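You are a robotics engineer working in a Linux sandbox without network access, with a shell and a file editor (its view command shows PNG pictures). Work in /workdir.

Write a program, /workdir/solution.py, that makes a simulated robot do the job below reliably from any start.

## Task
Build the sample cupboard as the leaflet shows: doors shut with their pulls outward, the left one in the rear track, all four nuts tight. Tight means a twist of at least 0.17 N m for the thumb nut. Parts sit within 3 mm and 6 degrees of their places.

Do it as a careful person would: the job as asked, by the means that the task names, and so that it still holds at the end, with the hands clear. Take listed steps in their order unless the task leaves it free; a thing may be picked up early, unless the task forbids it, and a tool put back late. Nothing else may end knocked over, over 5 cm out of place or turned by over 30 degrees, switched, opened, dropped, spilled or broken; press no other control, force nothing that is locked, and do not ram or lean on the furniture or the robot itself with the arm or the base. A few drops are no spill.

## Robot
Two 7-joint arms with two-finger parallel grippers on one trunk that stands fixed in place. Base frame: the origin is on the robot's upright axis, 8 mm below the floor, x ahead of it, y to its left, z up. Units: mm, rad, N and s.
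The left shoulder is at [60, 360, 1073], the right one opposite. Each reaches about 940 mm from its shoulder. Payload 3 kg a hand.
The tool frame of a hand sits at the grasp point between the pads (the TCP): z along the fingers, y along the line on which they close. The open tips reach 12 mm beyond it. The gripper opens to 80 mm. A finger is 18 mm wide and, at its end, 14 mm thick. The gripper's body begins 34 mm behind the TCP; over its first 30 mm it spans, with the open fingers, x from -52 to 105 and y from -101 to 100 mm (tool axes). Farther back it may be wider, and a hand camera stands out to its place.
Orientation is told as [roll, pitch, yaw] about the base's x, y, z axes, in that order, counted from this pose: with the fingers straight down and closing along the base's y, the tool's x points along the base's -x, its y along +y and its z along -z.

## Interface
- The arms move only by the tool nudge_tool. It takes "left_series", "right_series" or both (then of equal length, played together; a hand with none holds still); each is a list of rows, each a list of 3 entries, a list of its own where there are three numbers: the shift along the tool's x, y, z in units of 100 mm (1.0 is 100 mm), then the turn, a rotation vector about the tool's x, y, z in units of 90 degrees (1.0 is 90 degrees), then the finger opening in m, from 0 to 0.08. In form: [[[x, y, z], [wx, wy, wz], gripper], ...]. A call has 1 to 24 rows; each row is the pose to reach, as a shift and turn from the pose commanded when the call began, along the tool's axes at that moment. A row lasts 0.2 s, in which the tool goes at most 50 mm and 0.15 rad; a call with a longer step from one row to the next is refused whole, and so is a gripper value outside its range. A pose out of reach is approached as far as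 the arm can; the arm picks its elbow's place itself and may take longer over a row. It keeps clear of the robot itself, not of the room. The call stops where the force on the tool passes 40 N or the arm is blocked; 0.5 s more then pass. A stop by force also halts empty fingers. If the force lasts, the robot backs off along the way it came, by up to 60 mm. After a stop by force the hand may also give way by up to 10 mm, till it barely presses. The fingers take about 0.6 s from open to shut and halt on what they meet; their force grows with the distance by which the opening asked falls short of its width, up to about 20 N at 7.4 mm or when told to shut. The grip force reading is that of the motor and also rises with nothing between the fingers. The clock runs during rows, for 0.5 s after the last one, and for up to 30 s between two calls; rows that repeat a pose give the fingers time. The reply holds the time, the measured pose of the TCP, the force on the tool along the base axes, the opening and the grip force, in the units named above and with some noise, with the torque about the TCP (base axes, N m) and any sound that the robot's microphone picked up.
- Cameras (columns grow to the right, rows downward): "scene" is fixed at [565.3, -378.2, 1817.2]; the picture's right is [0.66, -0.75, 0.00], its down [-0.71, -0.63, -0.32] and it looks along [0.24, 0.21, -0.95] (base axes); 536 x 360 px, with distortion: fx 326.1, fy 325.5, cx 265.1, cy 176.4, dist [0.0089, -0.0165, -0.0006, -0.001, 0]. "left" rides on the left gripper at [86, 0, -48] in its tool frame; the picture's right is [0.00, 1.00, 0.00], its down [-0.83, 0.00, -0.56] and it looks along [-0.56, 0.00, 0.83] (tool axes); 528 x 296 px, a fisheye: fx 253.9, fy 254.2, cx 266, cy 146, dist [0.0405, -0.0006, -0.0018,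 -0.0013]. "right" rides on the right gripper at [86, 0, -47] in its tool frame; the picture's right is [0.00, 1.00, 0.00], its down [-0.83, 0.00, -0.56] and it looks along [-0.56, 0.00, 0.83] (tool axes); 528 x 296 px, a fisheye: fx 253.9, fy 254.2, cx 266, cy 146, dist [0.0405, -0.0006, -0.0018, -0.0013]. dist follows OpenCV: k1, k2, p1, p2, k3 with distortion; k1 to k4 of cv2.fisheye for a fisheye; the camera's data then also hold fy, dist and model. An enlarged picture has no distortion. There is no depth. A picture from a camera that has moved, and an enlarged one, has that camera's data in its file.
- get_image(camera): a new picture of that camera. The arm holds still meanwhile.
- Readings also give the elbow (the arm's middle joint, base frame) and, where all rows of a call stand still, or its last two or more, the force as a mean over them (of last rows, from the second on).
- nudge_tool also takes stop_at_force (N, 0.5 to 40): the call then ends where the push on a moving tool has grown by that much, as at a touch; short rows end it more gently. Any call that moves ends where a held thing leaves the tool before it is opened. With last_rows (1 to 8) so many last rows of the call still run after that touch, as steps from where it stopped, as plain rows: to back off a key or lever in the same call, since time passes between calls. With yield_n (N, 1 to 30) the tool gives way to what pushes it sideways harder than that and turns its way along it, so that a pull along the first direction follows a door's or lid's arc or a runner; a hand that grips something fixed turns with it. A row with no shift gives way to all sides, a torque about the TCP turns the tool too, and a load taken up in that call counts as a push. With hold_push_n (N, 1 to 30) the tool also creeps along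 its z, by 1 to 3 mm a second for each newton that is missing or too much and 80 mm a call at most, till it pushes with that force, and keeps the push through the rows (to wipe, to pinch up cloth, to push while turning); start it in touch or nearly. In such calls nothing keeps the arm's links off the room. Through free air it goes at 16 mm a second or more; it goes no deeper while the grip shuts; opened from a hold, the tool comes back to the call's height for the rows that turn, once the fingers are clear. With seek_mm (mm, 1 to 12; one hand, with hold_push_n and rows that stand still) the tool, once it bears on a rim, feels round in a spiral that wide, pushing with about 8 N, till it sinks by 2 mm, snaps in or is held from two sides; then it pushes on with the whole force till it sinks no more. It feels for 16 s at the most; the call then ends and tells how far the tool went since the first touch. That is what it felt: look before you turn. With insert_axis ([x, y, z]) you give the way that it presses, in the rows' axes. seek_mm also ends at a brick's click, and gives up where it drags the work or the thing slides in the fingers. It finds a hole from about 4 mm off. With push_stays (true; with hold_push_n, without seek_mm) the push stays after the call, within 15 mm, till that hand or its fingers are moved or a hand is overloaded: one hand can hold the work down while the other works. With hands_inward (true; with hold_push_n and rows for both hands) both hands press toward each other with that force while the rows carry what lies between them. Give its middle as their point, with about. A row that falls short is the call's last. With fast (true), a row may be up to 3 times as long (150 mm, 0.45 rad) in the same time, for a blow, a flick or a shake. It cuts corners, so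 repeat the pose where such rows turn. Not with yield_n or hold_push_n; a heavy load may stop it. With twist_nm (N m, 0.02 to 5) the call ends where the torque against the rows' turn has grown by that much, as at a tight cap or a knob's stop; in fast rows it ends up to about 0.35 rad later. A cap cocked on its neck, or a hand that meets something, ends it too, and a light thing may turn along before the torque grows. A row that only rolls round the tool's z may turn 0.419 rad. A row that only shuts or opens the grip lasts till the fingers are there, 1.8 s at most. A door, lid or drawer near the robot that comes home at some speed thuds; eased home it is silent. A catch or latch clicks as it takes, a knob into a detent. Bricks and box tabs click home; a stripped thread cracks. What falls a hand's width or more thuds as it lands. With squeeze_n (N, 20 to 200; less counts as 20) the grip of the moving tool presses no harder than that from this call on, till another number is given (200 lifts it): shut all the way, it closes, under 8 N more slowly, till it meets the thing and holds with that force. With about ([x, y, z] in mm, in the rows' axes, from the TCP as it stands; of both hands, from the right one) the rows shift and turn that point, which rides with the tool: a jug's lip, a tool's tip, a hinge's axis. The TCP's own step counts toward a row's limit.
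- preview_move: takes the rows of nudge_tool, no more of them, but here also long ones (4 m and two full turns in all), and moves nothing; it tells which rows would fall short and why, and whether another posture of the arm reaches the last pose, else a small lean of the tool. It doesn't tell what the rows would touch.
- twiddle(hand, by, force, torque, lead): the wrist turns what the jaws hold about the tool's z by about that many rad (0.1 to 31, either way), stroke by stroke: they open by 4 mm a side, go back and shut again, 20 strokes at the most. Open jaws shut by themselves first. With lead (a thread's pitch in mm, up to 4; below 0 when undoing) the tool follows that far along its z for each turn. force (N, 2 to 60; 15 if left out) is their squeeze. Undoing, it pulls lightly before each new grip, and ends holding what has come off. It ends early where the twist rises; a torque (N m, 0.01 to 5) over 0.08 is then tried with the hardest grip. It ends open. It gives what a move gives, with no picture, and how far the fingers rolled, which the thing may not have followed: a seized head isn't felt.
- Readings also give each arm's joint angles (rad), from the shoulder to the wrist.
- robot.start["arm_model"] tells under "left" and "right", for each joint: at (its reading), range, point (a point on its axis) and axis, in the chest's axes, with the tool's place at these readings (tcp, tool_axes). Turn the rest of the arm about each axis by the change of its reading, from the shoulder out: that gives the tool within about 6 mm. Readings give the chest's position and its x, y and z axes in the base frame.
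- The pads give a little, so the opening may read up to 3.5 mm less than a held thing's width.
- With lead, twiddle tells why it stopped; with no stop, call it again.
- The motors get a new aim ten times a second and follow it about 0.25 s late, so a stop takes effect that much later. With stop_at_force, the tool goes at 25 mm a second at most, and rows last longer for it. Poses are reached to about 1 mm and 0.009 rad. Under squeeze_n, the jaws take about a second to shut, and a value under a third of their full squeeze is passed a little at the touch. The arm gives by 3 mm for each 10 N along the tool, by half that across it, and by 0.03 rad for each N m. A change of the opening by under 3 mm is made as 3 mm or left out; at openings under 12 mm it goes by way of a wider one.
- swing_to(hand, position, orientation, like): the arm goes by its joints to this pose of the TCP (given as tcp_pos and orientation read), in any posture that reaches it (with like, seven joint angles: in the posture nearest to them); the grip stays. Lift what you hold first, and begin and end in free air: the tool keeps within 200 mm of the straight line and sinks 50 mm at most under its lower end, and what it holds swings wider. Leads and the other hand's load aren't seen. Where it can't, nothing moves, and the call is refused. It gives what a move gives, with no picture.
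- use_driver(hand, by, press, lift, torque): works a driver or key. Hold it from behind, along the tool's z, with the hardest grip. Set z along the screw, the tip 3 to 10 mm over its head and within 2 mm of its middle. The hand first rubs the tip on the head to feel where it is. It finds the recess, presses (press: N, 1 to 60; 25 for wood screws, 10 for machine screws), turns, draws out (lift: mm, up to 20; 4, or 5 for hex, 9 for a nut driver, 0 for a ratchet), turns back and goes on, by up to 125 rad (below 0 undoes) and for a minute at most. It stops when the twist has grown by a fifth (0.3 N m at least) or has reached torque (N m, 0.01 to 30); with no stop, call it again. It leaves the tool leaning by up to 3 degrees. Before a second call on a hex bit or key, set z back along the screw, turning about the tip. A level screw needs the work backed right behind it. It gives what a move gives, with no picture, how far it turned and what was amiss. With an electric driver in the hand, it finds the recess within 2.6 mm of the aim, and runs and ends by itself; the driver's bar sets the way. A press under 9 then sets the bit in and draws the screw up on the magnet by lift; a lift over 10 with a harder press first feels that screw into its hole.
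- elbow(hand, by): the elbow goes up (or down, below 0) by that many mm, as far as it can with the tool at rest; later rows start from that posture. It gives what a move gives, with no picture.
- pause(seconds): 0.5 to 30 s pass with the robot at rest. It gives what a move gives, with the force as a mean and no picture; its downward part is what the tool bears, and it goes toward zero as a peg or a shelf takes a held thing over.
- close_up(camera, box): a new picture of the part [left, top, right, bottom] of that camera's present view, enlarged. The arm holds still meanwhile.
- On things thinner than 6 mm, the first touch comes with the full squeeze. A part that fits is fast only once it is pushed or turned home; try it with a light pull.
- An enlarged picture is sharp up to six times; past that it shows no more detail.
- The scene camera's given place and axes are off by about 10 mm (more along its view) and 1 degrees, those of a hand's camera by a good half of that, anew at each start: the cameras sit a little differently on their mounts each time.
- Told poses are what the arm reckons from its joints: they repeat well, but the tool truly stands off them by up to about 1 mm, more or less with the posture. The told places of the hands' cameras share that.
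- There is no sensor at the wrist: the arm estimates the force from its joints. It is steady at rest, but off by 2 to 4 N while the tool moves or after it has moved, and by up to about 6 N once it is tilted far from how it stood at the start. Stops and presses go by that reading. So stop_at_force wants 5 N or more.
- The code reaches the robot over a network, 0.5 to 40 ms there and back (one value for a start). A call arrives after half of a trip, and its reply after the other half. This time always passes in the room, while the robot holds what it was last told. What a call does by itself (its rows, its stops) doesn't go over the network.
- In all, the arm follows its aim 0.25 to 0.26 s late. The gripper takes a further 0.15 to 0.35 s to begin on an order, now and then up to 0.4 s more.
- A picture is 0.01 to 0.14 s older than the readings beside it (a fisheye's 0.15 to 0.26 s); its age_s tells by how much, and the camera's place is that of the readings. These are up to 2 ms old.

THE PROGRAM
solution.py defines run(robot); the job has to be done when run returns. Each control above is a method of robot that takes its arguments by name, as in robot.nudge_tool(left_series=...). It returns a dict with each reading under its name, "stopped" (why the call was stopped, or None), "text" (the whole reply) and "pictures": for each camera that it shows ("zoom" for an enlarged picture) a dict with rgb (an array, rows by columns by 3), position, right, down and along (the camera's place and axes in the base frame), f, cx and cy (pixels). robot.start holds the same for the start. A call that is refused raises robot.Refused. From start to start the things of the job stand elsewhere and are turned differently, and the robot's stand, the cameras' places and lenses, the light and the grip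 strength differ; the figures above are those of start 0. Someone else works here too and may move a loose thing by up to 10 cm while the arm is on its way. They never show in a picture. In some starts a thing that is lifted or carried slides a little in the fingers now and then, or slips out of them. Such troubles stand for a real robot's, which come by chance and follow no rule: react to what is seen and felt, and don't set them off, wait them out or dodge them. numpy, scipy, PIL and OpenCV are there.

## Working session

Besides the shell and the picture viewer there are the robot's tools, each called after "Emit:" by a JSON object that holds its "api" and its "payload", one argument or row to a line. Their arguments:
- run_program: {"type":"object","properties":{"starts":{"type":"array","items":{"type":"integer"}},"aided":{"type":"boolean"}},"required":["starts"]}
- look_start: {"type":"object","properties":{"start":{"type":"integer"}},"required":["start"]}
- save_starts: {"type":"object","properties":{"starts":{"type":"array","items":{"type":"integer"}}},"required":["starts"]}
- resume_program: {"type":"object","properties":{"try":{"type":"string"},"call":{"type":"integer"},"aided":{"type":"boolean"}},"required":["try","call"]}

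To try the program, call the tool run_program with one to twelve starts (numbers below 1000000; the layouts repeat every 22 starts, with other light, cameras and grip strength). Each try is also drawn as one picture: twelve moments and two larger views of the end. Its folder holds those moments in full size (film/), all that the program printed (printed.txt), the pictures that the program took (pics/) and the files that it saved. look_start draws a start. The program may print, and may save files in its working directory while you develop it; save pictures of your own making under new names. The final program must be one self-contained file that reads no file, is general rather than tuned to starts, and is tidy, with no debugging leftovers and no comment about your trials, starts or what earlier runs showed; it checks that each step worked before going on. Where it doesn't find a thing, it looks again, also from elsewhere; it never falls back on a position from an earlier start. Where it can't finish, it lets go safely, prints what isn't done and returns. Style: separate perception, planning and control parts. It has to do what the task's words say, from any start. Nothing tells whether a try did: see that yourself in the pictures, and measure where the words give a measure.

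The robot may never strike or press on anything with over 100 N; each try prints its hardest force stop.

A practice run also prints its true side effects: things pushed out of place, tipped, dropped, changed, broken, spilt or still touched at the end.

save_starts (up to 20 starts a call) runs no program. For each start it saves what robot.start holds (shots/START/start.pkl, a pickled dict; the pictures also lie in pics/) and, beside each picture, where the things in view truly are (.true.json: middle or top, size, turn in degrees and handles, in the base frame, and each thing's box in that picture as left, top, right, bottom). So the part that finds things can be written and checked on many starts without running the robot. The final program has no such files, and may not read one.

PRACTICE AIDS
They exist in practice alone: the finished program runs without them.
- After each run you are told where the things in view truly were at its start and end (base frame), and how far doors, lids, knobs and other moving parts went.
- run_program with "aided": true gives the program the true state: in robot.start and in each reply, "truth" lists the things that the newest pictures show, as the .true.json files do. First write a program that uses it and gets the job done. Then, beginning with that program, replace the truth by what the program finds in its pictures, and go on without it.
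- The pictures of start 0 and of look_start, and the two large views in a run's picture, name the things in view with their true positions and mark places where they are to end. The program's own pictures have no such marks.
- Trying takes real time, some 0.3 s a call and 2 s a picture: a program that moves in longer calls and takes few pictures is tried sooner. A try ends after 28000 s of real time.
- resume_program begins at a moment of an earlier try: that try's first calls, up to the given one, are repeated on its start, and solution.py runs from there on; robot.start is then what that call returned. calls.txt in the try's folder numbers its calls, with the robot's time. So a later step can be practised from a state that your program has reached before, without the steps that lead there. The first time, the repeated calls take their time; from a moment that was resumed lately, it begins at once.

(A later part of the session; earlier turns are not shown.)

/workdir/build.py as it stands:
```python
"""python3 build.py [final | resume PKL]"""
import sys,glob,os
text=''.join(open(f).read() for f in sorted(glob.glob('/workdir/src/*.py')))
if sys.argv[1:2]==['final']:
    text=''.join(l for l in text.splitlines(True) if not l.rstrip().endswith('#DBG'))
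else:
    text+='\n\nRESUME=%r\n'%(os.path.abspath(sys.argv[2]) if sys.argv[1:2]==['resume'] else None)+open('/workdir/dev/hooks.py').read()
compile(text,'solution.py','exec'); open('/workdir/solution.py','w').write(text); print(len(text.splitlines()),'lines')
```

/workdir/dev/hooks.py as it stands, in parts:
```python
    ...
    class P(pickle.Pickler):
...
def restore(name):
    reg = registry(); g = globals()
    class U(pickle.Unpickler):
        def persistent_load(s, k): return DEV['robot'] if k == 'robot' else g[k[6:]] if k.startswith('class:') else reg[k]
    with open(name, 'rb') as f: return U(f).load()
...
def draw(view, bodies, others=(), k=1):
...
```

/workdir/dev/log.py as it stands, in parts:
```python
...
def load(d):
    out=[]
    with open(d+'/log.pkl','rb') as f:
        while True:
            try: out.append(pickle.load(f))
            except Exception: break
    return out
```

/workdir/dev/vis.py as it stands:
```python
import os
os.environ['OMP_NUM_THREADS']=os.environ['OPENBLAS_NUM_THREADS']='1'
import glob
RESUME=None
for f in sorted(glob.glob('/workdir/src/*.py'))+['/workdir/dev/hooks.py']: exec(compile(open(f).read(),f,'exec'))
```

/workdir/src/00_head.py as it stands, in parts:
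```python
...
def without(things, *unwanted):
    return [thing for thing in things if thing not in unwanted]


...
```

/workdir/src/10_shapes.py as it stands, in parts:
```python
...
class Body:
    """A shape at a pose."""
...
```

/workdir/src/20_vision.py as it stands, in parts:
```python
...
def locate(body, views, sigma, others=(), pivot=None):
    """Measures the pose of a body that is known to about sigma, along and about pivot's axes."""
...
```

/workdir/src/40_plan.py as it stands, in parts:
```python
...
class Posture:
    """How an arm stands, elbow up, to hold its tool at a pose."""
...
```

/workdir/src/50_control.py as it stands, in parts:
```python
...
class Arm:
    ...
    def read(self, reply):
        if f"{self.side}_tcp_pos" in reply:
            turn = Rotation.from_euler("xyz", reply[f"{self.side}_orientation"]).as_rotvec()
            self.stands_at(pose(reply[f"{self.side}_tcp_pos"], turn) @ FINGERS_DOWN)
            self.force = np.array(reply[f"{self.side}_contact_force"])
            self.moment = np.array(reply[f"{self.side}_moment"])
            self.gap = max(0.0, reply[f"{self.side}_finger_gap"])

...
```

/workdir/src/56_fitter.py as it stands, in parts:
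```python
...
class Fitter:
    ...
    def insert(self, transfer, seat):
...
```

View /workdir/start0/pics/000_scene.png

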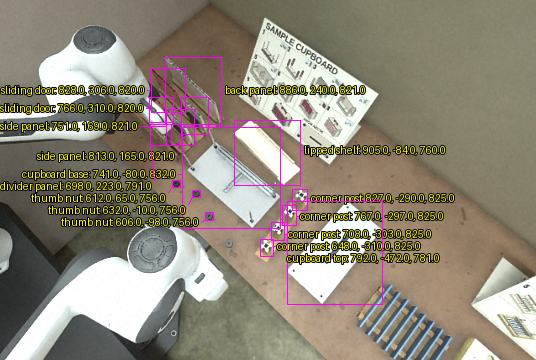

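```bash
cd /workdir && python3 build.py && ls runs /tmp/*.pkl | head -80
```

```text
2079 lines
/tmp/B110.pkl
/tmp/B113.pkl
/tmp/B115.pkl
/tmp/B118.pkl
/tmp/B119.pkl
/tmp/B121.pkl
/tmp/B122.pkl
/tmp/B126.pkl
/tmp/B128.pkl
/tmp/B130.pkl
/tmp/F110.pkl
/tmp/F111.pkl
/tmp/F113.pkl
/tmp/F114.pkl
/tmp/F117.pkl
/tmp/F119.pkl
/tmp/F120.pkl
/tmp/F121.pkl
/tmp/F123.pkl
/tmp/F124.pkl
/tmp/F125.pkl
/tmp/F126.pkl
/tmp/F129.pkl
/tmp/P.pkl
/tmp/S.pkl
/tmp/S110.pkl
/tmp/S111.pkl
/tmp/S112.pkl
/tmp/S113.pkl
/tmp/S114.pkl
/tmp/S115.pkl
/tmp/S116.pkl
/tmp/S117.pkl
/tmp/S118.pkl
/tmp/S119.pkl
/tmp/S120.pkl
/tmp/S121.pkl
/tmp/S122.pkl
/tmp/S123.pkl
/tmp/S124.pkl
/tmp/S125.pkl
/tmp/S126.pkl
/tmp/S127.pkl
/tmp/S128.pkl
/tmp/S129.pkl
/tmp/S130.pkl
/tmp/S131.pkl
/tmp/cal.pkl
/tmp/cal0.pkl
/tmp/cal1.pkl
/tmp/cal10.pkl
/tmp/cal2.pkl
/tmp/cal3.pkl
/tmp/cal4.pkl
/tmp/cal5.pkl
/tmp/cal6.pkl
/tmp/cal7.pkl
/tmp/cal8.pkl
/tmp/cal9.pkl
/tmp/corr.pkl

runs:
003_start7
004_start7
005_start7
006_start31
006_start9
007_start0
007_start1
007_start10
007_start2
007_start3
007_start4
007_start5
007_start6
007_start7
007_start8
007_start9
008_start14
008_start19
```

Emit:
{"api": "run_program", "payload": {
  "starts": [115,118,122,128],
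  "aided": true
}}

```text
start 115: the program ran to its end; ended at 99 s after 74 calls; force stops 0; side effects: none; picture: runs/011_start115/film.png
truly, at the start (base frame, mm): cupboard base middle [577.0, -193.0, 816.0], turned -102.0 degrees; corner post middle [400.0, -384.0, 809.0], turned -101.0 degrees; corner post middle [459.0, -396.0, 809.0], turned -101.0 degrees; corner post middle [517.0, -408.0, 809.0], turned -101.0 degrees; corner post middle [576.0, -420.0, 809.0], turned -101.0 degrees; back panel middle [743.0, 140.0, 805.0], turned -88.0 degrees; side panel middle [616.0, 56.0, 805.0], turned -88.0 degrees; sliding door middle [617.0, 198.0, 804.0], turned -88.0 degrees; side panel middle [678.0, 58.0, 805.0], turned -88.0 degrees; sliding door middle [679.0, 200.0, 804.0], turned -88.0 degrees; divider panel middle [558.0, 105.0, 775.0], turned -88.0 degrees; lipped shelf middle [721.0, -264.0, 744.0], turned -110.0 degrees; cupboard top middle [497.0, -563.0, 765.0], turned 170.0 degrees; thumb nut middle [484.0, -64.0, 740.0], turned 52.0 degrees; thumb nut middle [485.0, -125.0, 740.0], turned -92.0 degrees; thumb nut middle [429.0, -192.0, 740.0], turned -162.0 degrees
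truly, at the end (base frame, mm): cupboard base middle [577.0, -193.0, 816.0], turned -102.0 degrees; corner post middle [400.0, -384.0, 809.0], turned -101.0 degrees; corner post middle [459.0, -396.0, 809.0], turned -101.0 degrees; corner post middle [517.0, -408.0, 809.0], turned -101.0 degrees; corner post middle [576.0, -420.0, 809.0], turned -101.0 degrees; back panel middle [743.0, 140.0, 805.0], turned -88.0 degrees; side panel middle [616.0, 56.0, 805.0], turned -88.0 degrees; sliding door middle [617.0, 198.0, 804.0], turned -88.0 degrees; side panel middle [678.0, 58.0, 805.0], turned -88.0 degrees; sliding door middle [679.0, 200.0, 804.0], turned -88.0 degrees; divider panel middle [558.0, 105.0, 775.0], turned -88.0 degrees; lipped shelf middle [721.0, -264.0, 744.0], turned -110.0 degrees; cupboard top middle [497.0, -563.0, 765.0], turned 170.0 degrees; thumb nut middle [484.0, -64.0, 740.0], turned 52.0 degrees; thumb nut middle [497.0, 67.0, 740.0], turned 75.0 degrees; thumb nut middle [429.0, -192.0, 740.0], turned -162.0 degrees
solution.py", line 1792, in grasp
    self.scout.measure(part, arm.look(part.corners))
    ~~~~~~~~~~~~~~~~~~^^^^^^^^^^^^^^^^^^^^^^^^^^^^^^
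  File "solution.py", line 1746, in measure
    raise Trouble(f"the {part.shape.name} isn't where it was")
<run_path>.Trouble: the thumb nut isn't where it was

start 118: the program ran to its end; ended at 83 s after 66 calls; force stops 0; side effects: none; picture: runs/011_start118/film.png
truly, at the start (base frame, mm): cupboard base middle [725.0, 74.0, 817.0], turned -86.0 degrees; corner post middle [653.0, -151.0, 809.0], turned -85.0 degrees; corner post middle [713.0, -146.0, 809.0], turned -85.0 degrees; corner post middle [772.0, -141.0, 809.0], turned -85.0 degrees; corner post middle [832.0, -135.0, 809.0], turned -85.0 degrees; back panel middle [860.0, 422.0, 806.0], turned -95.0 degrees; side panel middle [724.0, 353.0, 806.0], turned -95.0 degrees; sliding door middle [742.0, 494.0, 804.0], turned -95.0 degrees; side panel middle [786.0, 348.0, 806.0], turned -95.0 degrees; sliding door middle [804.0, 489.0, 804.0], turned -95.0 degrees; divider panel middle [672.0, 408.0, 775.0], turned -95.0 degrees; lipped shelf middle [857.0, 120.0, 744.0], turned -86.0 degrees; cupboard top middle [759.0, -263.0, 765.0], turned -177.0 degrees; thumb nut middle [596.0, 240.0, 740.0], turned -115.0 degrees; thumb nut middle [611.0, 133.0, 740.0], turned -79.0 degrees; thumb nut middle [556.0, 61.0, 740.0], turned 10.0 degrees
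truly, at the end (base frame, mm): cupboard base middle [725.0, 74.0, 817.0], turned -86.0 degrees; corner post middle [653.0, -151.0, 809.0], turned -85.0 degrees; corner post middle [713.0, -146.0, 809.0], turned -85.0 degrees; corner post middle [772.0, -141.0, 809.0], turned -85.0 degrees; corner post middle [832.0, -135.0, 809.0], turned -85.0 degrees; back panel middle [860.0, 422.0, 806.0], turned -95.0 degrees; side panel middle [724.0, 353.0, 806.0], turned -95.0 degrees; sliding door middle [742.0, 494.0, 804.0], turned -95.0 degrees; side panel middle [786.0, 348.0, 806.0], turned -95.0 degrees; sliding door middle [804.0, 489.0, 804.0], turned -95.0 degrees; divider panel middle [672.0, 408.0, 775.0], turned -95.0 degrees; lipped shelf middle [857.0, 120.0, 744.0], turned -86.0 degrees; cupboard top middle [759.0, -263.0, 765.0], turned -177.0 degrees; thumb nut middle [595.0, 313.0, 740.0], turned -114.0 degrees; thumb nut middle [611.0, 133.0, 740.0], turned -79.0 degrees; thumb nut middle [556.0, 61.0, 740.0], turned 10.0 degrees
tter.take(transfer)
    ~~~~~~~~~~~~~~~~^^^^^^^^^^
  File "solution.py", line 1804, in take
    self.grasp(transfer)
    ~~~~~~~~~~^^^^^^^^^^
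  File "solution.py", line 1799, in grasp
    raise Trouble(f"the fingers missed the {part.shape.name}")
<run_path>.Trouble: the fingers missed the thumb nut

start 122: the program ran to its end; ended at 463 s after 305 calls; force stops 0; side effects: none; picture: runs/011_start122/film.png
truly, at the start (base frame, mm): cupboard base middle [721.0, -90.0, 815.0], turned -100.0 degrees; corner post middle [598.0, -340.0, 807.0], turned -88.0 degrees; corner post middle [658.0, -337.0, 807.0], turned -88.0 degrees; corner post middle [718.0, -335.0, 807.0], turned -88.0 degrees; corner post middle [778.0, -332.0, 807.0], turned -88.0 degrees; back panel middle [848.0, 212.0, 804.0], turned -106.0 degrees; side panel middle [701.0, 172.0, 804.0], turned -106.0 degrees; sliding door middle [747.0, 306.0, 802.0], turned -106.0 degrees; side panel middle [761.0, 154.0, 804.0], turned -106.0 degrees; sliding door middle [806.0, 289.0, 802.0], turned -106.0 degrees; divider panel middle [661.0, 236.0, 773.0], turned -106.0 degrees; lipped shelf middle [864.0, -71.0, 742.0], turned -102.0 degrees; cupboard top middle [663.0, -515.0, 763.0], turned 162.0 degrees; thumb nut middle [625.0, 34.0, 738.0], turned -117.0 degrees; thumb nut middle [591.0, -27.0, 738.0], turned 56.0 degrees; thumb nut middle [606.0, -84.0, 738.0], turned 177.0 degrees
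truly, at the end (base frame, mm): cupboard base middle [614.0, -65.0, 815.0], turned -104.0 degrees; corner post middle [634.0, -210.0, 811.0], turned -106.0 degrees; corner post middle [528.0, -183.0, 811.0], turned -105.0 degrees; corner post middle [702.0, 52.0, 811.0], turned -104.0 degrees; corner post middle [595.0, 79.0, 811.0], turned -105.0 degrees; back panel middle [669.0, -78.0, 811.0], turned -104.0 degrees; side panel middle [723.0, 164.0, 805.0], turned -107.0 degrees; sliding door middle [770.0, 298.0, 802.0], turned -107.0 degrees; side panel middle [783.0, 146.0, 805.0], turned -107.0 degrees; sliding door middle [829.0, 280.0, 802.0], turned -107.0 degrees; divider panel middle [679.0, 229.0, 773.0], turned -107.0 degrees; lipped shelf middle [864.0, -71.0, 742.0], turned -102.0 degrees; cupboard top middle [663.0, -515.0, 763.0], turned 162.0 degrees; thumb nut middle [802.0, -231.0, 738.0], turned 94.0 degrees; thumb nut middle [559.0, -273.0, 738.0], turned 43.0 degrees; thumb nut middle [730.0, -397.0, 738.0], turned -60.0 degrees
ile "solution.py", line 1717, in visit
    if self.mover.try_to_go(arm, station.tool):
       ~~~~~~~~~~~~~~~~~~~~^^^^^^^^^^^^^^^^^^^
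  File "solution.py", line 1590, in try_to_go
    raise Trouble(f"the {arm.side} arm was stopped on its way")
<run_path>.Trouble: the left arm was stopped on its way

start 128: the program ran to its end; ended at 116 s after 90 calls; force stops 0; side effects: none; picture: runs/011_start128/film.png
truly, at the start (base frame, mm): cupboard base middle [738.0, 65.0, 823.0], turned -86.0 degrees; corner post middle [692.0, -136.0, 816.0], turned -85.0 degrees; corner post middle [751.0, -131.0, 816.0], turned -85.0 degrees; corner post middle [811.0, -125.0, 816.0], turned -85.0 degrees; corner post middle [871.0, -120.0, 816.0], turned -85.0 degrees; back panel middle [831.0, 437.0, 813.0], turned -78.0 degrees; side panel middle [721.0, 332.0, 813.0], turned -78.0 degrees; sliding door middle [697.0, 472.0, 811.0], turned -78.0 degrees; side panel middle [781.0, 345.0, 813.0], turned -78.0 degrees; sliding door middle [758.0, 485.0, 811.0], turned -78.0 degrees; divider panel middle [656.0, 369.0, 782.0], turned -78.0 degrees; lipped shelf middle [877.0, 65.0, 751.0], turned -84.0 degrees; cupboard top middle [738.0, -307.0, 772.0], turned 179.0 degrees; thumb nut middle [594.0, 66.0, 747.0], turned 92.0 degrees; thumb nut middle [576.0, -37.0, 747.0], turned -79.0 degrees; thumb nut middle [631.0, -68.0, 747.0], turned -75.0 degrees
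truly, at the end (base frame, mm): cupboard base middle [738.0, 65.0, 823.0], turned -86.0 degrees; corner post middle [692.0, -136.0, 816.0], turned -85.0 degrees; corner post middle [751.0, -131.0, 816.0], turned -85.0 degrees; corner post middle [811.0, -125.0, 816.0], turned -85.0 degrees; corner post middle [871.0, -120.0, 816.0], turned -85.0 degrees; back panel middle [831.0, 437.0, 813.0], turned -78.0 degrees; side panel middle [721.0, 332.0, 813.0], turned -78.0 degrees; sliding door middle [697.0, 472.0, 811.0], turned -78.0 degrees; side panel middle [781.0, 345.0, 813.0], turned -78.0 degrees; sliding door middle [758.0, 485.0, 811.0], turned -78.0 degrees; divider panel middle [656.0, 369.0, 782.0], turned -78.0 degrees; lipped shelf middle [877.0, 65.0, 751.0], turned -84.0 degrees; cupboard top middle [738.0, -307.0, 772.0], turned 179.0 degrees; thumb nut middle [577.0, -165.0, 747.0], turned 93.0 degrees; thumb nut middle [578.0, -204.0, 747.0], turned -76.0 degrees; thumb nut middle [631.0, -68.0, 747.0], turned -75.0 degrees
solution.py", line 1792, in grasp
    self.scout.measure(part, arm.look(part.corners))
    ~~~~~~~~~~~~~~~~~~^^^^^^^^^^^^^^^^^^^^^^^^^^^^^^
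  File "solution.py", line 1746, in measure
    raise Trouble(f"the {part.shape.name} isn't where it was")
<run_path>.Trouble: the thumb nut isn't where it was
```

```bash
cd /workdir && cut -c1-170 runs/011_start122/dbg.txt | grep -v '^ ' ; for s in 115 118 128; do echo; grep '^\[' runs/011_start$s/dbg.txt | cut -c1-170; done
```

```text
[39 34s c6] calibrated left 6 0.75 (721.2 -89.4 730.5|-0.000 -0.002 y-100.12) [-1.95 -4.29 -4.54 -4.2  -9.35 -2.86]
[59 60s c7] calibrated right 6 0.79 (721.4 -90.3 731.0|0.001 -0.000 y-100.24) [ 0.79  2.21  5.15 -6.78 -1.22 -2.69]
[59 60s c15] aside (591.0 -25.8 730.4|0.000 0.000 y-0.00) (559.1 -275.2 730.7|0.000 0.000 y-13.52)
[59 60s c15] take thumb nut right 0.47 (0.0 0.7 13.9|0.000 0.296 y90.00)
[62 74s c15]   measured thumb nut 0.53 [-0.27 -2.67  1.56 -0.06  1.36 -0.  ]
[66 80s c15]   gripped 23.8 [-0.6 -1.2  1.3]
[67 81s c15]   lifted 23.8 [-0.8 -0.2  0. ]
[73 92s c18] aside (625.5 34.7 730.3|0.000 0.000 y-0.00) (801.3 -230.6 730.7|0.000 0.000 y-148.52)
[73 92s c18] take thumb nut right 1.23 (-0.3 0.1 14.0|-0.138 0.057 y-22.50)
[77 103s c18]   measured thumb nut 0.51 [ 0.41 -1.56 -0.88 -3.15  0.27 -0.  ]
[81 109s c18]   gripped 24.2 [0.3 0.9 4.3]
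[82 111s c18]   lifted 24.2 [-0.5  0.2 -0.3]
[89 129s c30] aside (606.4 -83.8 730.4|0.000 0.000 y-0.00) (730.0 -398.6 730.7|0.000 0.000 y121.48)
[89 129s c30] take thumb nut right 0.51 (-0.3 0.1 14.0|-0.138 0.057 y-22.50)
[93 150s c30]   measured thumb nut 0.51 [-1.75  0.03  1.16 -3.73 -1.84 -0.  ]
[97 156s c30]   gripped 22.6 [ 0.5 -0.1  1.3]
[98 158s c30]   lifted 22.6 [ 0.5 -0.3  1.9]
[105 172s c30] workplace (721.4 -90.3 731.0|0.000 -0.000 y-100.24) (614.7 -64.6 731.0|0.000 0.000 y-104.25)
[105 172s c30] take base right 0.12 (0.0 0.0 27.5|0.000 0.000 y90.00)
[108 178s c31]   measured base 0.78 [-0.21  0.1   0.03  2.48 -2.78 -1.58]
[112 183s c31]   gripped 14.8 [ 0.3 -2.2  4.1]
[116 191s c31] == rear left post
[116 191s c31] take corner post right 0.19 (0.0 0.4 125.0|0.000 0.149 y-90.00)
[119 196s c31]   measured corner post 0.81 [-1.3   1.56 -0.17  4.66  0.92 -1.73]
[123 202s c31]   gripped 25.8 [ 0.5 -2.1  0.9]
[124 204s c31]   lifted 25.8 [-0.4  0.   0.2]
[127 213s c32]   station left 255 1.9 5
[131 217s c32]   station left 330 1.3 4
[135 218s c32]   base 0.77 [-0.55 -0.91 -0.48 -0.57  0.51  1.02]
[135 218s c32]   adjusted 0.71 0.76 [ 0.2  -0.13 -0.07 -0.3   0.45 -0.68]
[135 218s c32]   held [ 0.6  -2.49 -2.8  -2.01 -0.14 -5.45]
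[141 224s c33]   aligned 1.05 [-0.86  0.6  -0.74 -1.16  2.74 -5.19] [ 0.3 -0.5 -0.3]
[142 226s c33]   enter [0 0] True -5.6 [-0.2 -0.3  0.9] [ 0.04  0.04 -0.08]
[150 236s c33]   aligned 0.68 [-0.64  0.23 -0.45 -1.08  2.2  -4.83] [ 0.5 -1.9  0.6]
[151 239s c33]   enter [0 0] True -5.1 [-0.3  0.7  0.2] [-0.03 -0.02  0.01]
[152 240s c33]   sunk 2.5 [ 1.4 -1.4  0.5] [0.08 0.04 0.05]
[153 241s c33]   seated 0.7 [ 0.9 -1.5  3.9] [0.09 0.13 0.12]
[155 244s c33] == front right post
[155 244s c33] take corner post right 0.09 (0.0 0.0 125.0|0.000 0.000 y-90.00)
[159 250s c33]   measured corner post 0.78 [-1.11  1.8  -0.04  6.86 -0.21  0.47]
[163 256s c33]   gripped 25.8 [0.4 0.  0.8]
[164 259s c33]   lifted 25.8 [ 0.1 -1.3 -1.4]
[167 267s c33]   station left 240 2.0 7
[171 272s c33]   station left 315 1.3 6
[175 273s c34]   base 0.76 [-0.54  0.21  0.52  0.02 -0.05  1.42]
[175 273s c34]   adjusted 0.8 0.8 [ 0.48  0.06 -0.29 -0.03  0.21 -0.12]
[175 273s c34]   held [ 0.43 -1.67 -0.63 -4.28 -1.25  3.6 ]
[181 279s c34]   aligned 0.53 [-0.48  0.19  0.11 -2.17 -2.39  1.83] [ 0.8 -0.4  1.3]
[182 281s c34]   enter [0 0] True -4.2 [-1.4 -0.8 -0.1] [ 0.14 -0.19  0.09]
[190 291s c34]   aligned 1.32 [-1.2   0.55  0.5  -2.03 -2.36  1.72] [1.9 0.2 1.5]
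[191 293s c34]   enter [0 0] True -4.1 [-2.6 -0.2 -1.6] [-0.06 -0.06  0.03]
[192 294s c34]   sunk 1.8 [-0.1  0.   0.1] [-0.02 -0.05  0.08]
[193 296s c34]   seated 0.2 [-0.2 -0.3  1.5] [0.02 0.1  0.06]
[195 299s c34] == front left post
[195 299s c34] take corner post right 0.07 (0.0 0.0 125.0|0.000 0.000 y-90.00)
[199 305s c34]   measured corner post 0.77 [-1.29  1.88 -0.2   9.05  0.11 -8.51]
[203 310s c34]   gripped 25.8 [ 0.1 -1.4  2.2]
[204 313s c34]   lifted 25.8 [0.3 0.4 0. ]
[207 321s c35]   station left 240 1.6 6
[211 327s c35]   station left 330 1.2 5
[215 328s c36]   base 0.75 [-0.35  0.24 -0.13 -0.61  0.18 -0.77]
[215 328s c36]   adjusted 0.8 0.78 [ 0.15 -0.01 -0.16 -0.5   0.13 -0.46]
[215 328s c36]   held [ 0.53 -2.53 -1.26 -6.8  -0.55 -3.64]
[218 331s c36]   aligned 0.46 [-0.41  0.2   0.45 -3.01  3.06 -4.52] [-0.5 -1.7  0.9]
[219 333s c36]   enter [0 0] True -3.7 [ 1.  -0.6 -0.1] [ 0.25  0.04 -0.04]
[227 344s c36]   aligned 1.21 [-0.27  0.59  0.63 -2.71  3.01 -4.45] [ 0.1 -3.1  0.8]
[228 346s c36]   enter [0 0] True -3.8 [-0.5  0.6 -1. ] [ 0.05 -0.14  0.01]
[229 347s c36]   sunk 2.3 [ 0.6 -1.4  0.6] [0.02 0.02 0.02]
[230 348s c36]   seated 0.6 [ 0.2 -2.   5.3] [ 0.    0.02 -0.02]
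[232 351s c36] == rear right post
[232 351s c36] take corner post right 0.05 (0.0 0.0 125.0|0.000 0.000 y-90.00)
[236 358s c36]   measured corner post 0.79 [-0.91  1.7  -0.67  8.63  0.16 -0.67]
[240 363s c36]   gripped 25.8 [ 2.  -0.5  0.6]
[241 366s c36]   lifted 25.8 [-0.7 -0.7 -1.9]
[244 372s c37]   station left 315 1.2 6
[248 377s c37]   station left 240 1.8 5
[252 378s c37]   base 0.78 [ 0.01 -0.24  0.47 -0.4   0.55  1.14]
[252 378s c37]   adjusted 0.8 0.79 [ 0.19  0.12 -0.28 -0.42  0.25  0.47]
[252 378s c37]   held [-0.33 -1.15 -0.22  1.63  6.16  8.4 ]
[258 383s c37]   aligned 0.72 [ 0.48  0.54  0.7  -4.7   3.4   4.46] [ 0.9 -2.6 -0.5]
[259 385s c37]   enter [0 0] True -4.2 [0.4 1.4 0.1] [-0.03  0.24 -0.06]
[264 394s c37]   aligned 0.41 [-0.3  -0.28  0.3  -4.63  3.06  4.29] [ 1.4 -1.6  1.1]
[265 396s c37]   enter [0 0] True -4.8 [-0.2 -0.7  0.6] [0.32 0.16 0.05]
[266 397s c37]   sunk 3.3 [ 1.5 -1.6  0.1] [0.01 0.12 0.04]
[267 398s c38]   seated 0.5 [ 0.1 -1.2  5.3] [-0.09  0.11  0.01]
[269 401s c38] == back panel
[269 401s c38] take back panel left 0.78 (0.0 -0.4 123.9|0.000 -0.179 y180.00)
[274 415s c38]   measured back panel 0.75 [ 0.46 -0.32 -0.08  0.43  1.94 -4.39]
[278 420s c38]   gripped 9.6 [-3.2  0.   3.9]
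[279 422s c38]   lifted 7.6 [ 0.5 -1.2 -1.9]
[282 429s c38]   station right 45 1.6 7
[286 433s c38]   station right 120 1.3 6
[290 434s c39]   base 0.75 [ 0.33  0.57  1.2   0.33  0.52 -1.92]
[290 434s c39]   adjusted 0.82 0.82 [-0.39 -0.2   0.02 -0.16  1.06  0.28]
[290 434s c39]   held [  4.7   -1.02   0.42  -9.68 -25.81  -0.43]
[297 441s c39]   aligned 2.28 [-1.68  1.6   0.2   1.42  2.03  3.13] [-1.6 -0.8  1.6]
[298 443s c39]   enter [0 0] True -4.2 [ 1.6 -0.1 -1.3] [0.2  0.07 0.23]
[300 451s c39]   sunk 2.6 [ 0.1 -1.5  1.1] [0.14 0.1  0.1 ]
[301 452s c39]   seated 0.2 [-0.6 -1.3  5.6] [0.26 0.22 0.2 ]
[303 455s c39] == right side panel
[305 463s c40] Traceback (most recent call last):
<run_path>.Trouble: the left arm was stopped on its way

[305 463s c40] end

[39 34s c6] calibrated left 6 0.87 (576.1 -192.6 732.2|0.002 -0.001 y-101.95) [-0.47 -4.76 -4.25  9.8   0.78 -1.25]
[56 55s c7] calibrated right 5 0.85 (575.8 -193.5 731.7|0.003 0.001 y-101.95) [ -0.95  -2.25 -10.97   1.44   2.68  13.09]
[56 55s c16] aside (483.8 -125.4 731.9|0.000 0.000 y-0.00) (494.9 66.7 731.9|0.000 0.000 y166.94)
[56 55s c16] take thumb nut right 0.71 (0.4 -0.0 14.0|0.149 -0.000 y180.00)
[59 70s c16]   measured thumb nut 0.54 [ 2.93  0.28  1.16  3.27  1.09 -0.  ]
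[63 75s c16]   gripped 24.3 [-1.8  0.3  0. ]
[64 77s c16]   lifted 24.3 [-0.7 -0.9  0. ]
[71 91s c20] aside (483.9 -64.1 731.5|-0.000 0.000 y-0.00) (493.8 128.6 731.9|0.000 0.000 y-13.06)
[71 91s c20] take thumb nut right 0.49 (0.0 0.0 14.0|0.000 0.000 y22.50)
[74 99s c20]   measured thumb nut 0.48 [-1.   -1.35  1.24 -1.31  0.26 -0.  ]
[74 99s c20] Traceback (most recent call last):
[74 99s c20] end

[39 35s c6] calibrated left 6 0.85 (724.9 73.2 732.7|0.003 0.002 y-85.55) [-1.88  4.45  0.73  3.93 -2.47  0.64]
[59 60s c7] calibrated right 6 0.83 (725.2 73.6 732.6|0.001 0.002 y-85.53) [ 0.18 -1.41  0.57 -7.42 -5.09 -9.68]
[59 60s c16] aside (595.0 239.3 732.7|-0.000 0.000 y0.00) (587.8 287.6 732.6|0.000 0.000 y2.98)
[59 60s c16] take thumb nut left 0.53 (0.0 0.0 14.0|0.000 0.000 y22.50)
[63 78s c16]   measured thumb nut 0.5 [ 0.71  0.97 -0.69  4.75 -0.74  0.  ]
[66 83s c16]   gripped 0.0 [ 0.5  1.3 -0.1]
[66 83s c16] Traceback (most recent call last):
[66 83s c16] end

[39 34s c6] calibrated left 6 0.83 (737.3 64.1 739.4|0.000 0.001 y-86.15) [ 4.92 -1.64  3.84  4.81  3.45  0.49]
[59 59s c7] calibrated right 6 0.85 (736.9 64.1 737.5|0.003 0.001 y-86.15) [-3.79  1.35 -4.84 -5.08 -0.13  5.11]
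[59 59s c15] aside (593.2 65.0 738.5|0.000 -0.000 y0.00) (574.0 -166.8 738.5|0.000 0.000 y3.44)
[59 59s c15] take thumb nut right 0.21 (0.3 0.1 14.0|0.138 0.057 y22.50)
[62 72s c16]   measured thumb nut 0.51 [-1.88 -0.23  0.83  0.17 -0.19  0.  ]
[66 77s c16]   gripped 22.7 [ 0.6  0.4 -1.2]
[67 79s c16]   lifted 22.7 [ 0.  -0.3  0.3]
[73 87s c17] aside (574.4 -36.9 738.8|0.000 -0.000 y0.00) (576.4 -206.7 738.5|0.000 0.000 y3.44)
[73 87s c17] take thumb nut right 0.25 (0.1 0.3 14.0|0.057 0.138 y67.50)
[76 92s c17]   measured thumb nut 0.56 [-0.1  -2.41  0.91 -1.   -0.31  0.  ]
[80 98s c17]   gripped 23.7 [-0.1 -0.2 -0.3]
[81 99s c17]   lifted 23.7 [ 1.2 -0.4  0.4]
[87 108s c20] aside (629.7 -67.3 738.9|0.000 -0.000 y0.00) (635.1 -183.2 738.5|0.000 0.000 y48.44)
[87 108s c20] take thumb nut right 0.75 (-0.4 0.0 14.0|-0.149 0.000 y0.00)
[90 116s c20]   measured thumb nut 0.5 [-1.79 -1.2   0.8  -2.69 -0.74 -0.  ]
[90 116s c20] Traceback (most recent call last):
[90 116s c20] end
```

View /workdir/runs/011_start122/film.png

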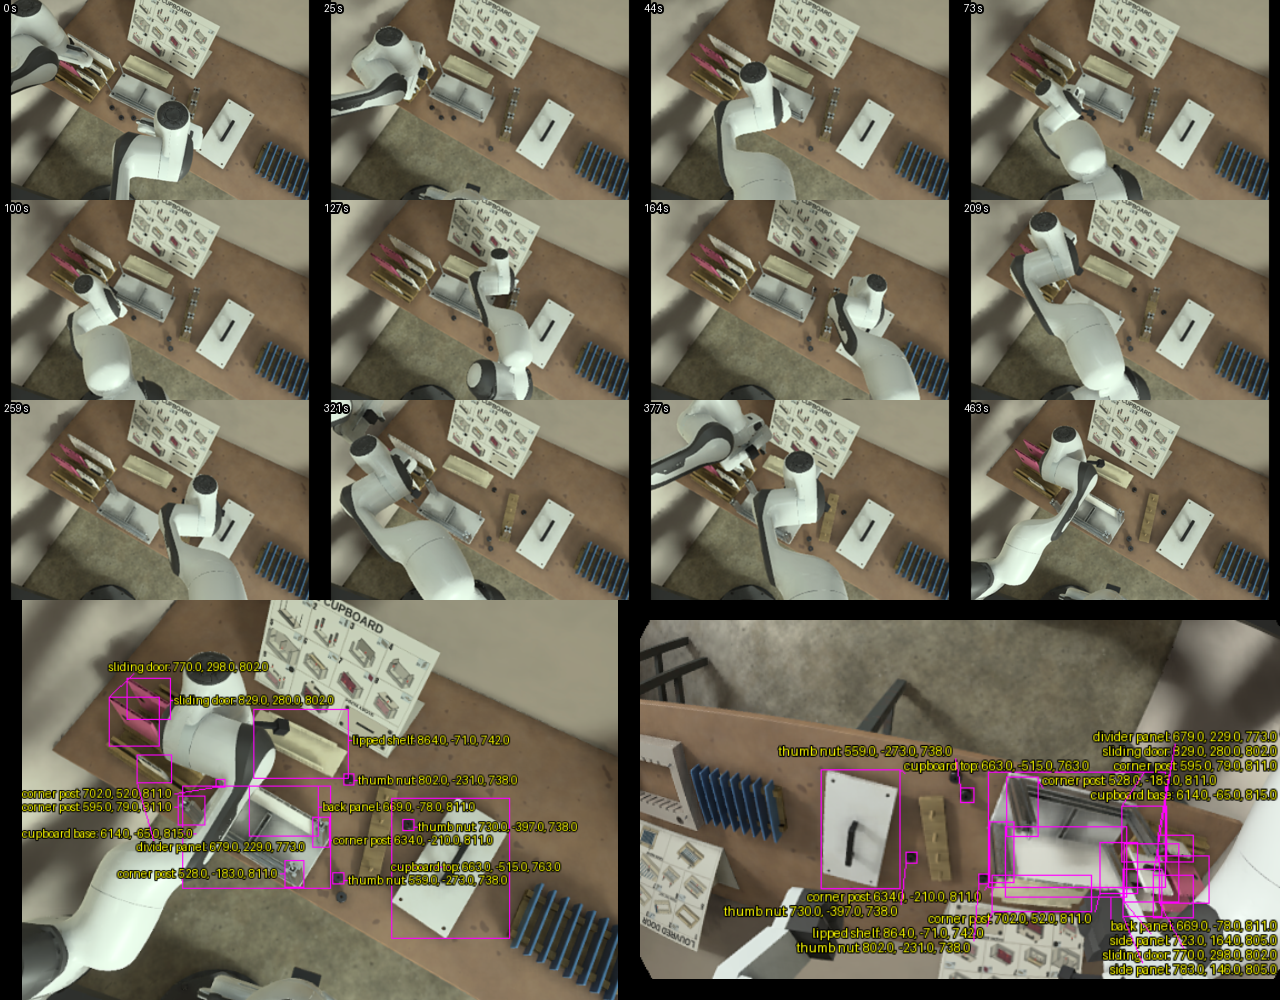

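```bash
cd /workdir && cat > dev/calls.py <<'E'
import sys; sys.path.insert(0,'/workdir/dev')
from log import load
import numpy as np
np.set_printoptions(precision=2,suppress=True,linewidth=220)
L=load('runs/'+sys.argv[1]); a,b=int(sys.argv[2]),int(sys.argv[3])
for i in range(a,min(b+1,len(L))):
    n,kw,r=L[i]
    if not isinstance(r,dict): print(i,n,'REFUSED',r); continue
    side=kw.get('hand') or kw.get('camera') or ('left' if 'left_series' in kw else 'right')
    ex={k:v for k,v in r.items() if k not in ('text','pictures','truth','clock') and not k.startswith(('left_','right_','chest')) and v is not None}
    k2={k:(len(v) if 'series' in k else v) for k,v in kw.items() if k not in('box',)}
    if n in('close_up','pause') and '-a' not in sys.argv: continue
    print(i,'%.1f'%r.get('clock',0),n[:7],k2,*[r.get(side+'_'+k) for k in ('tcp_pos','orientation','contact_force','finger_gap')+(('joint angles','elbow') if '-j' in sys.argv else ())],ex)
    if '-t' in sys.argv: print(r['text'])
E
python3 dev/calls.py 011_start122 270 282 -j; python3 dev/calls.py 011_start122 303 306 -j
cat > dev/m1.py <<'E'
exec(open('/workdir/dev/vis.py').read())
ims=[]
for f in sys.argv[1:]:
    D=restore(f); part=D['part']; v=D['views'][0]
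    fit=locate(part,D['views'],(3,3,.7,.01,.004,.03),D['scene'].things)
    ims.append(draw(v,[Body(part.shape,fit.pose)],without(D['scene'].things,part))); print(f,fit.score)
cv2.imwrite('/tmp/a.png',np.hstack(ims))
E
python3 dev/m1.py runs/011_start115/measure_0074.pkl runs/011_start118/measure_0063.pkl runs/011_start128/measure_0090.pkl
```

```text
270 405.1 nudge_t {'right_series': 17} [309.0, -280.4, 1181.9] [0.01, -0.007, -0.005] [1.4, -2.4, 1.4] 39.8 [-0.55, -1.168, 0.487, 2.545, 0.461, 1.7, -0.272] [-143.0, -190.0, 1263.9] {"right joints allow a turn about the tool's z of": [2.967, -5.236]}
271 409.7 nudge_t {'left_series': 20} [715.8, -8.8, 1086.5] [-0.042, 0.0, 0.363] [0.2, -0.5, 0.4] 34.0 [0.482, 0.698, 0.038, 1.012, 0.003, 1.4, 0.874] [294.2, 233.9, 1262.0] {"left joints allow a turn about the tool's z of": [4.712, -1.222]}
272 413.9 nudge_t {'left_series': 18} [849.2, 214.4, 919.0] [-0.181, -0.005, 1.297] [-0.9, -0.8, 0.8] 34.0 [0.269, 0.904, -0.14, 1.136, 0.148, 0.93, 1.41] [350.9, 291.9, 1204.0] {"left joints allow a turn about the tool's z of": [5.411, -0.698]}
275 416.4 nudge_t {'left_series': 3} [848.7, 213.2, 888.4] [-0.18, -0.005, 1.288] [-1.6, -1.5, 1.9] 34.0 [0.267, 0.944, -0.133, 1.145, 0.152, 0.883, 1.4] [355.8, 289.9, 1191.9] {"left joints allow a turn about the tool's z of": [5.411, -0.873]}
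276 417.9 nudge_t {'left_series': 5, 'stop_at_force': 12.0} [848.6, 213.5, 862.7] [-0.18, -0.005, 1.288] [0.1, -1.0, 2.4] 34.0 [0.265, 0.983, -0.129, 1.143, 0.157, 0.846, 1.396] [359.9, 290.0, 1180.0] {"left joints allow a turn about the tool's z of": [5.411, -0.873]}
277 419.5 nudge_t {'left_series': 3} [847.1, 213.9, 863.1] [-0.166, -0.005, 1.288] [-3.0, 0.0, 4.0] 9.6 [0.265, 0.984, -0.131, 1.133, 0.154, 0.866, 1.398] [361.0, 289.8, 1180.0] {"left joints allow a turn about the tool's z of": [5.411, -0.873]}
278 420.2 nudge_t {'left_series': 1} [847.1, 213.9, 863.1] [-0.166, -0.005, 1.288] [-3.2, 0.0, 3.9] 9.6 [0.265, 0.984, -0.131, 1.133, 0.154, 0.866, 1.398] [361.0, 289.8, 1180.0] {"left joints allow a turn about the tool's z of": [5.411, -0.873]}
279 422.2 nudge_t {'left_series': 7, 'stop_at_force': 24.0} [848.5, 213.8, 897.4] [-0.18, -0.005, 1.288] [0.5, -1.2, -1.9] 7.6 [0.267, 0.93, -0.134, 1.145, 0.152, 0.895, 1.4] [354.1, 290.9, 1197.2] {"left joints allow a turn about the tool's z of": [5.411, -0.873]}
280 422.9 nudge_t {'left_series': 1} [848.5, 213.8, 897.3] [-0.18, -0.005, 1.288] [0.4, -1.2, -1.8] 7.6 [0.267, 0.93, -0.134, 1.147, 0.152, 0.895, 1.4] [354.1, 290.9, 1197.2] {"left joints allow a turn about the tool's z of": [5.411, -0.873]}
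281 426.1 nudge_t {'left_series': 13} [668.9, -77.0, 1039.7] [-0.002, 0.004, 1.321] [1.7, 0.9, -0.7] 7.6 [0.681, 0.71, -0.093, 1.107, 0.065, 1.325, 1.916] [273.1, 197.1, 1258.8] {"left joints allow a turn about the tool's z of": [5.76, -0.175]}
282 428.9 nudge_t {'right_series': 9} [479.0, -235.9, 1114.7] [0.002, -0.3, 0.784] [0.3, 0.6, 1.1] 80.0 [-0.445, -0.618, 0.606, 2.506, 0.634, 1.007, -0.981] [-35.0, -263.1, 1370.0] {"right joints allow a turn about the tool's z of": [3.316, -3.84]}
303 455.0 nudge_t {'left_series': 2} [669.9, -76.4, 897.7] [-0.009, -0.026, 1.321] [-0.3, -1.1, 0.7] 21.6 [0.695, 0.831, -0.098, 1.267, 0.051, 1.049, 1.925] [287.1, 181.1, 1226.1] {"left joints allow a turn about the tool's z of": [5.934, -0.175]}
304 459.5 nudge_t {'right_series': 18} [309.1, -280.2, 1181.7] [0.0, -0.002, -0.005] [1.4, -0.8, -0.1] 80.0 [-0.59, -1.185, 0.51, 2.538, 0.475, 1.719, -0.3] [-138.0, -179.0, 1258.7] {"right joints allow a turn about the tool's z of": [2.967, -5.236]}
305 462.7 nudge_t {'left_series': 13} [725.3, -5.4, 947.6] [-0.012, -0.014, 2.004] [0.1, -0.6, -0.1] 80.0 [1.148, 1.543, -1.742, 1.08, 1.609, 1.731, 2.07] [264.1, 105.8, 1096.1] {'left hand out of reach, approached as far as the arm can': 'row 7 (row 7: joint 7 at its end (1 is at the shoulder); short by 18.0 mm and 0.14 rad)', "left joints allow a turn about the tool's z of": [5.585, 0.0]}
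runs/011_start115/measure_0074.pkl 0.4816323511197043
runs/011_start118/measure_0063.pkl 0.5015050539537529
runs/011_start128/measure_0090.pkl 0.49965241515388603
```

View /tmp/a.png

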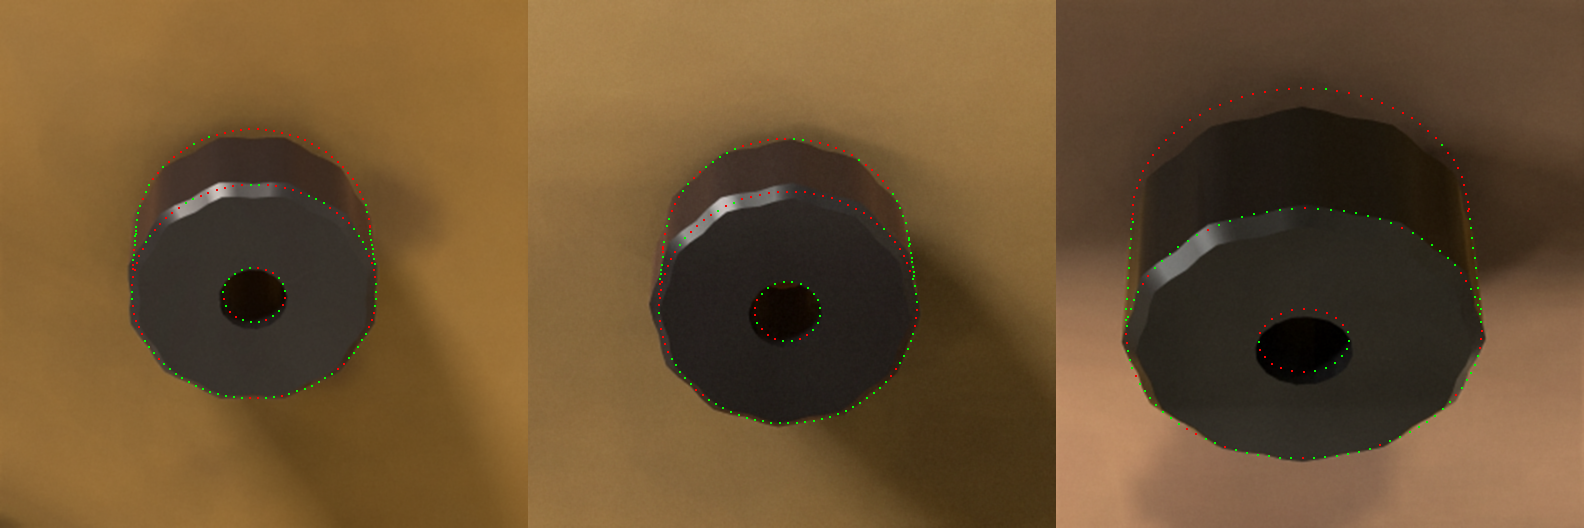

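```bash
cd /workdir && cat > dev/q1.py <<'E'
exec(open('/workdir/dev/vis.py').read())
L=load('runs/011_start122')
print(L[0][2]['arm_model'])
job=restore('runs/011_start122/job_0303.pkl')['job']
for i in list(range(1,306,7))+[303,305]:
    n,kw,r=L[i]
    for arm in job.arms:
        if arm.side+'_series' in kw:
            arm.part=None; arm.read(r); P=Posture(arm,arm.tool); q=r[arm.side+'_joint angles']
            print(i,arm.side,'%.2f %.2f | %.2f %.2f'%(P.roll+np.mean(arm.roll_range),q[6],P.bend,q[5]),q)
E
python3 dev/q1.py
```

```text
{'left': {'at': [0.23649, 0.29548, 0.12322, 1.66539, -0.03892, 1.18316, 0.36966], 'range': [[-2.86234, 2.86234], [-1.72788, 1.72788], [-2.86234, 2.86234], [0.10472, 3.03687], [-2.86234, 2.86234], [-0.57596, 3.12414], [-3.64774, 2.07694]], 'point': [[60.0, 360.0, 0.0], [60.0, 360.0, 0.0], [149.5, 338.4, 302.3], [223.2, 310.2, 278.4], [585.0, 173.7, 209.5], [585.0, 173.7, 209.5], [667.1, 142.0, 102.5]], 'axis': [[0.0, 0.0, -1.0], [0.2343, 0.9722, 0.0], [-0.2832, 0.0682, -0.9566], [0.3469, 0.9372, -0.0358], [-0.8634, 0.334, 0.3782], [0.3608, 0.9326, 0.0002], [0.0001, -0.0002, 1.0]], 'slides': [False, False, False, False, False, False, False], 'tcp': [667.1, 142.0, 2.5], 'tool_axes': [[-1.0, -0.0004, 0.0001], [-0.0004, 1.0, 0.0002], [-0.0001, 0.0002, -1.0]]}, 'right': {'at': [0.09913, -0.23806, 0.07714, 2.39302, 0.02182, 0.98594, 0.16284], 'range': [[-2.86234, 2.86234], [-1.72788, 1.72788], [-2.86234, 2.86234], [0.10472, 3.03687], [-2.86234, 2.86234], [-0.57596, 3.12414], [-3.64774, 2.07694]], 'point': [[60.0, -360.0, 0.0], [60.0, -360.0, 0.0], [-14.1, -367.4, 307.1], [64.8, -353.1, 326.5], [425.4, -292.3, 183.3], [425.4, -292.3, 183.3], [512.3, -278.1, 76.3]], 'axis': [[0.0, 0.0, 1.0], [-0.0989, 0.9951, 0.0], [-0.2346, -0.0233, 0.9718],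 [-0.1732, 0.9847, -0.0182], [0.823, 0.1345, -0.552], [-0.1613, 0.9869, 0.0], [0.0002, 0.0001, -1.0]], 'slides': [False, False, False, False, False, False, False], 'tcp': [512.3, -278.1, -23.7], 'tool_axes': [[-1.0, 0.0009, -0.0002], [0.0009, 1.0, 0.0001], [0.0002, 0.0001, -1.0]]}}
1 left -0.35 0.37 | 1.30 1.30 [0.237, 0.276, 0.126, 1.571, -0.035, 1.297, 0.367]
36 left -0.22 0.17 | 0.79 0.79 [0.332, -0.117, 0.415, 2.271, -0.017, 0.789, 0.175]
50 right -0.50 -0.46 | 0.76 0.77 [0.134, 0.15, 0.199, 1.991, -0.461, 0.773, -0.461]
64 right -0.71 -0.53 | 0.82 0.92 [0.307, 0.866, 0.344, 1.677, -0.667, 0.922, -0.525]
71 right -0.67 -0.54 | 0.56 0.62 [-0.012, 0.592, 0.208, 2.182, -0.707, 0.625, -0.538]
78 right 1.21 1.30 | 0.58 0.60 [0.511, 0.838, 0.12, 1.656, -0.391, 0.604, 1.299]
85 right -3.12 -2.90 | 1.30 1.40 [-0.185, 1.159, 0.719, 0.934, -0.651, 1.396, -2.896]
99 right 1.13 1.32 | 0.39 0.45 [0.258, 0.658, 0.201, 2.002, -0.571, 0.447, 1.316]
106 right 0.57 0.71 | 0.82 0.84 [0.182, 0.859, 0.255, 1.48, -0.264, 0.838, 0.712]
113 right 0.72 0.90 | 0.55 0.57 [0.264, 0.766, 0.216, 1.833, -0.278, 0.572, 0.897]
120 right -1.73 -1.47 | 0.84 0.84 [-0.494, 0.63, 0.565, 1.772, -0.232, 0.841, -1.47]
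127 left 1.73 -1.78 | 1.30 1.32 [0.339, 0.435, -0.195, 1.447, 0.396, 1.319, -1.78]
148 right -0.85 -0.58 | 0.88 0.91 [0.157, 0.899, 0.55, 1.339, -0.4, 0.913, -0.585]
155 right -0.84 -0.59 | 0.90 0.93 [0.157, 0.881, 0.552, 1.335, -0.387, 0.934, -0.586]
162 right -1.57 -1.31 | 0.67 0.72 [-0.494, 0.51, 0.546, 2.021, -0.405, 0.717, -1.309]
176 right -0.96 -1.04 | 0.94 0.95 [-0.431, -0.127, 0.778, 2.292, 0.11, 0.948, -1.038]
183 right -0.96 -1.03 | 0.92 0.93 [-0.431, -0.113, 0.78, 2.299, 0.098, 0.929, -1.03]
197 right -1.58 -1.34 | 1.00 1.06 [-0.401, 0.764, 0.581, 1.454, -0.45, 1.058, -1.342]
204 right -1.57 -1.33 | 1.01 1.07 [-0.407, 0.764, 0.593, 1.445, -0.466, 1.072, -1.328]
211 left 0.33 -0.49 | 1.09 1.12 [0.473, -1.012, 0.14, 2.763, 0.264, 1.117, -0.49]
225 right -0.63 -0.34 | 0.88 0.96 [0.175, 0.752, 0.628, 1.6, -0.517, 0.962, -0.339]
232 right -0.63 -0.35 | 0.90 0.98 [0.175, 0.735, 0.632, 1.599, -0.503, 0.979, -0.347]
239 right -1.57 -1.31 | 0.57 0.61 [-0.607, 0.37, 0.627, 2.257, -0.38, 0.611, -1.306]
253 right -1.07 -0.92 | 1.01 1.02 [-0.534, 0.251, 0.834, 1.958, -0.208, 1.025, -0.922]
260 right -1.07 -0.92 | 0.99 1.01 [-0.529, 0.26, 0.829, 1.967, -0.218, 1.009, -0.915]
267 right -1.07 -0.75 | 0.67 0.74 [-0.401, 0.527, 0.672, 2.039, -0.476, 0.737, -0.747]
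281 left -1.94 1.92 | 1.32 1.32 [0.681, 0.71, -0.093, 1.107, 0.065, 1.325, 1.916]
295 left -1.96 1.93 | 1.25 1.25 [0.695, 0.73, -0.103, 1.166, 0.04, 1.25, 1.927]
302 left -1.97 1.93 | 1.00 1.00 [0.695, 0.867, -0.094, 1.276, 0.052, 1.002, 1.925]
303 left -1.96 1.93 | 1.05 1.05 [0.695, 0.831, -0.098, 1.267, 0.051, 1.049, 1.925]
305 left -2.52 2.07 | 1.17 1.73 [1.148, 1.543, -1.742, 1.08, 1.609, 1.731, 2.07]
```

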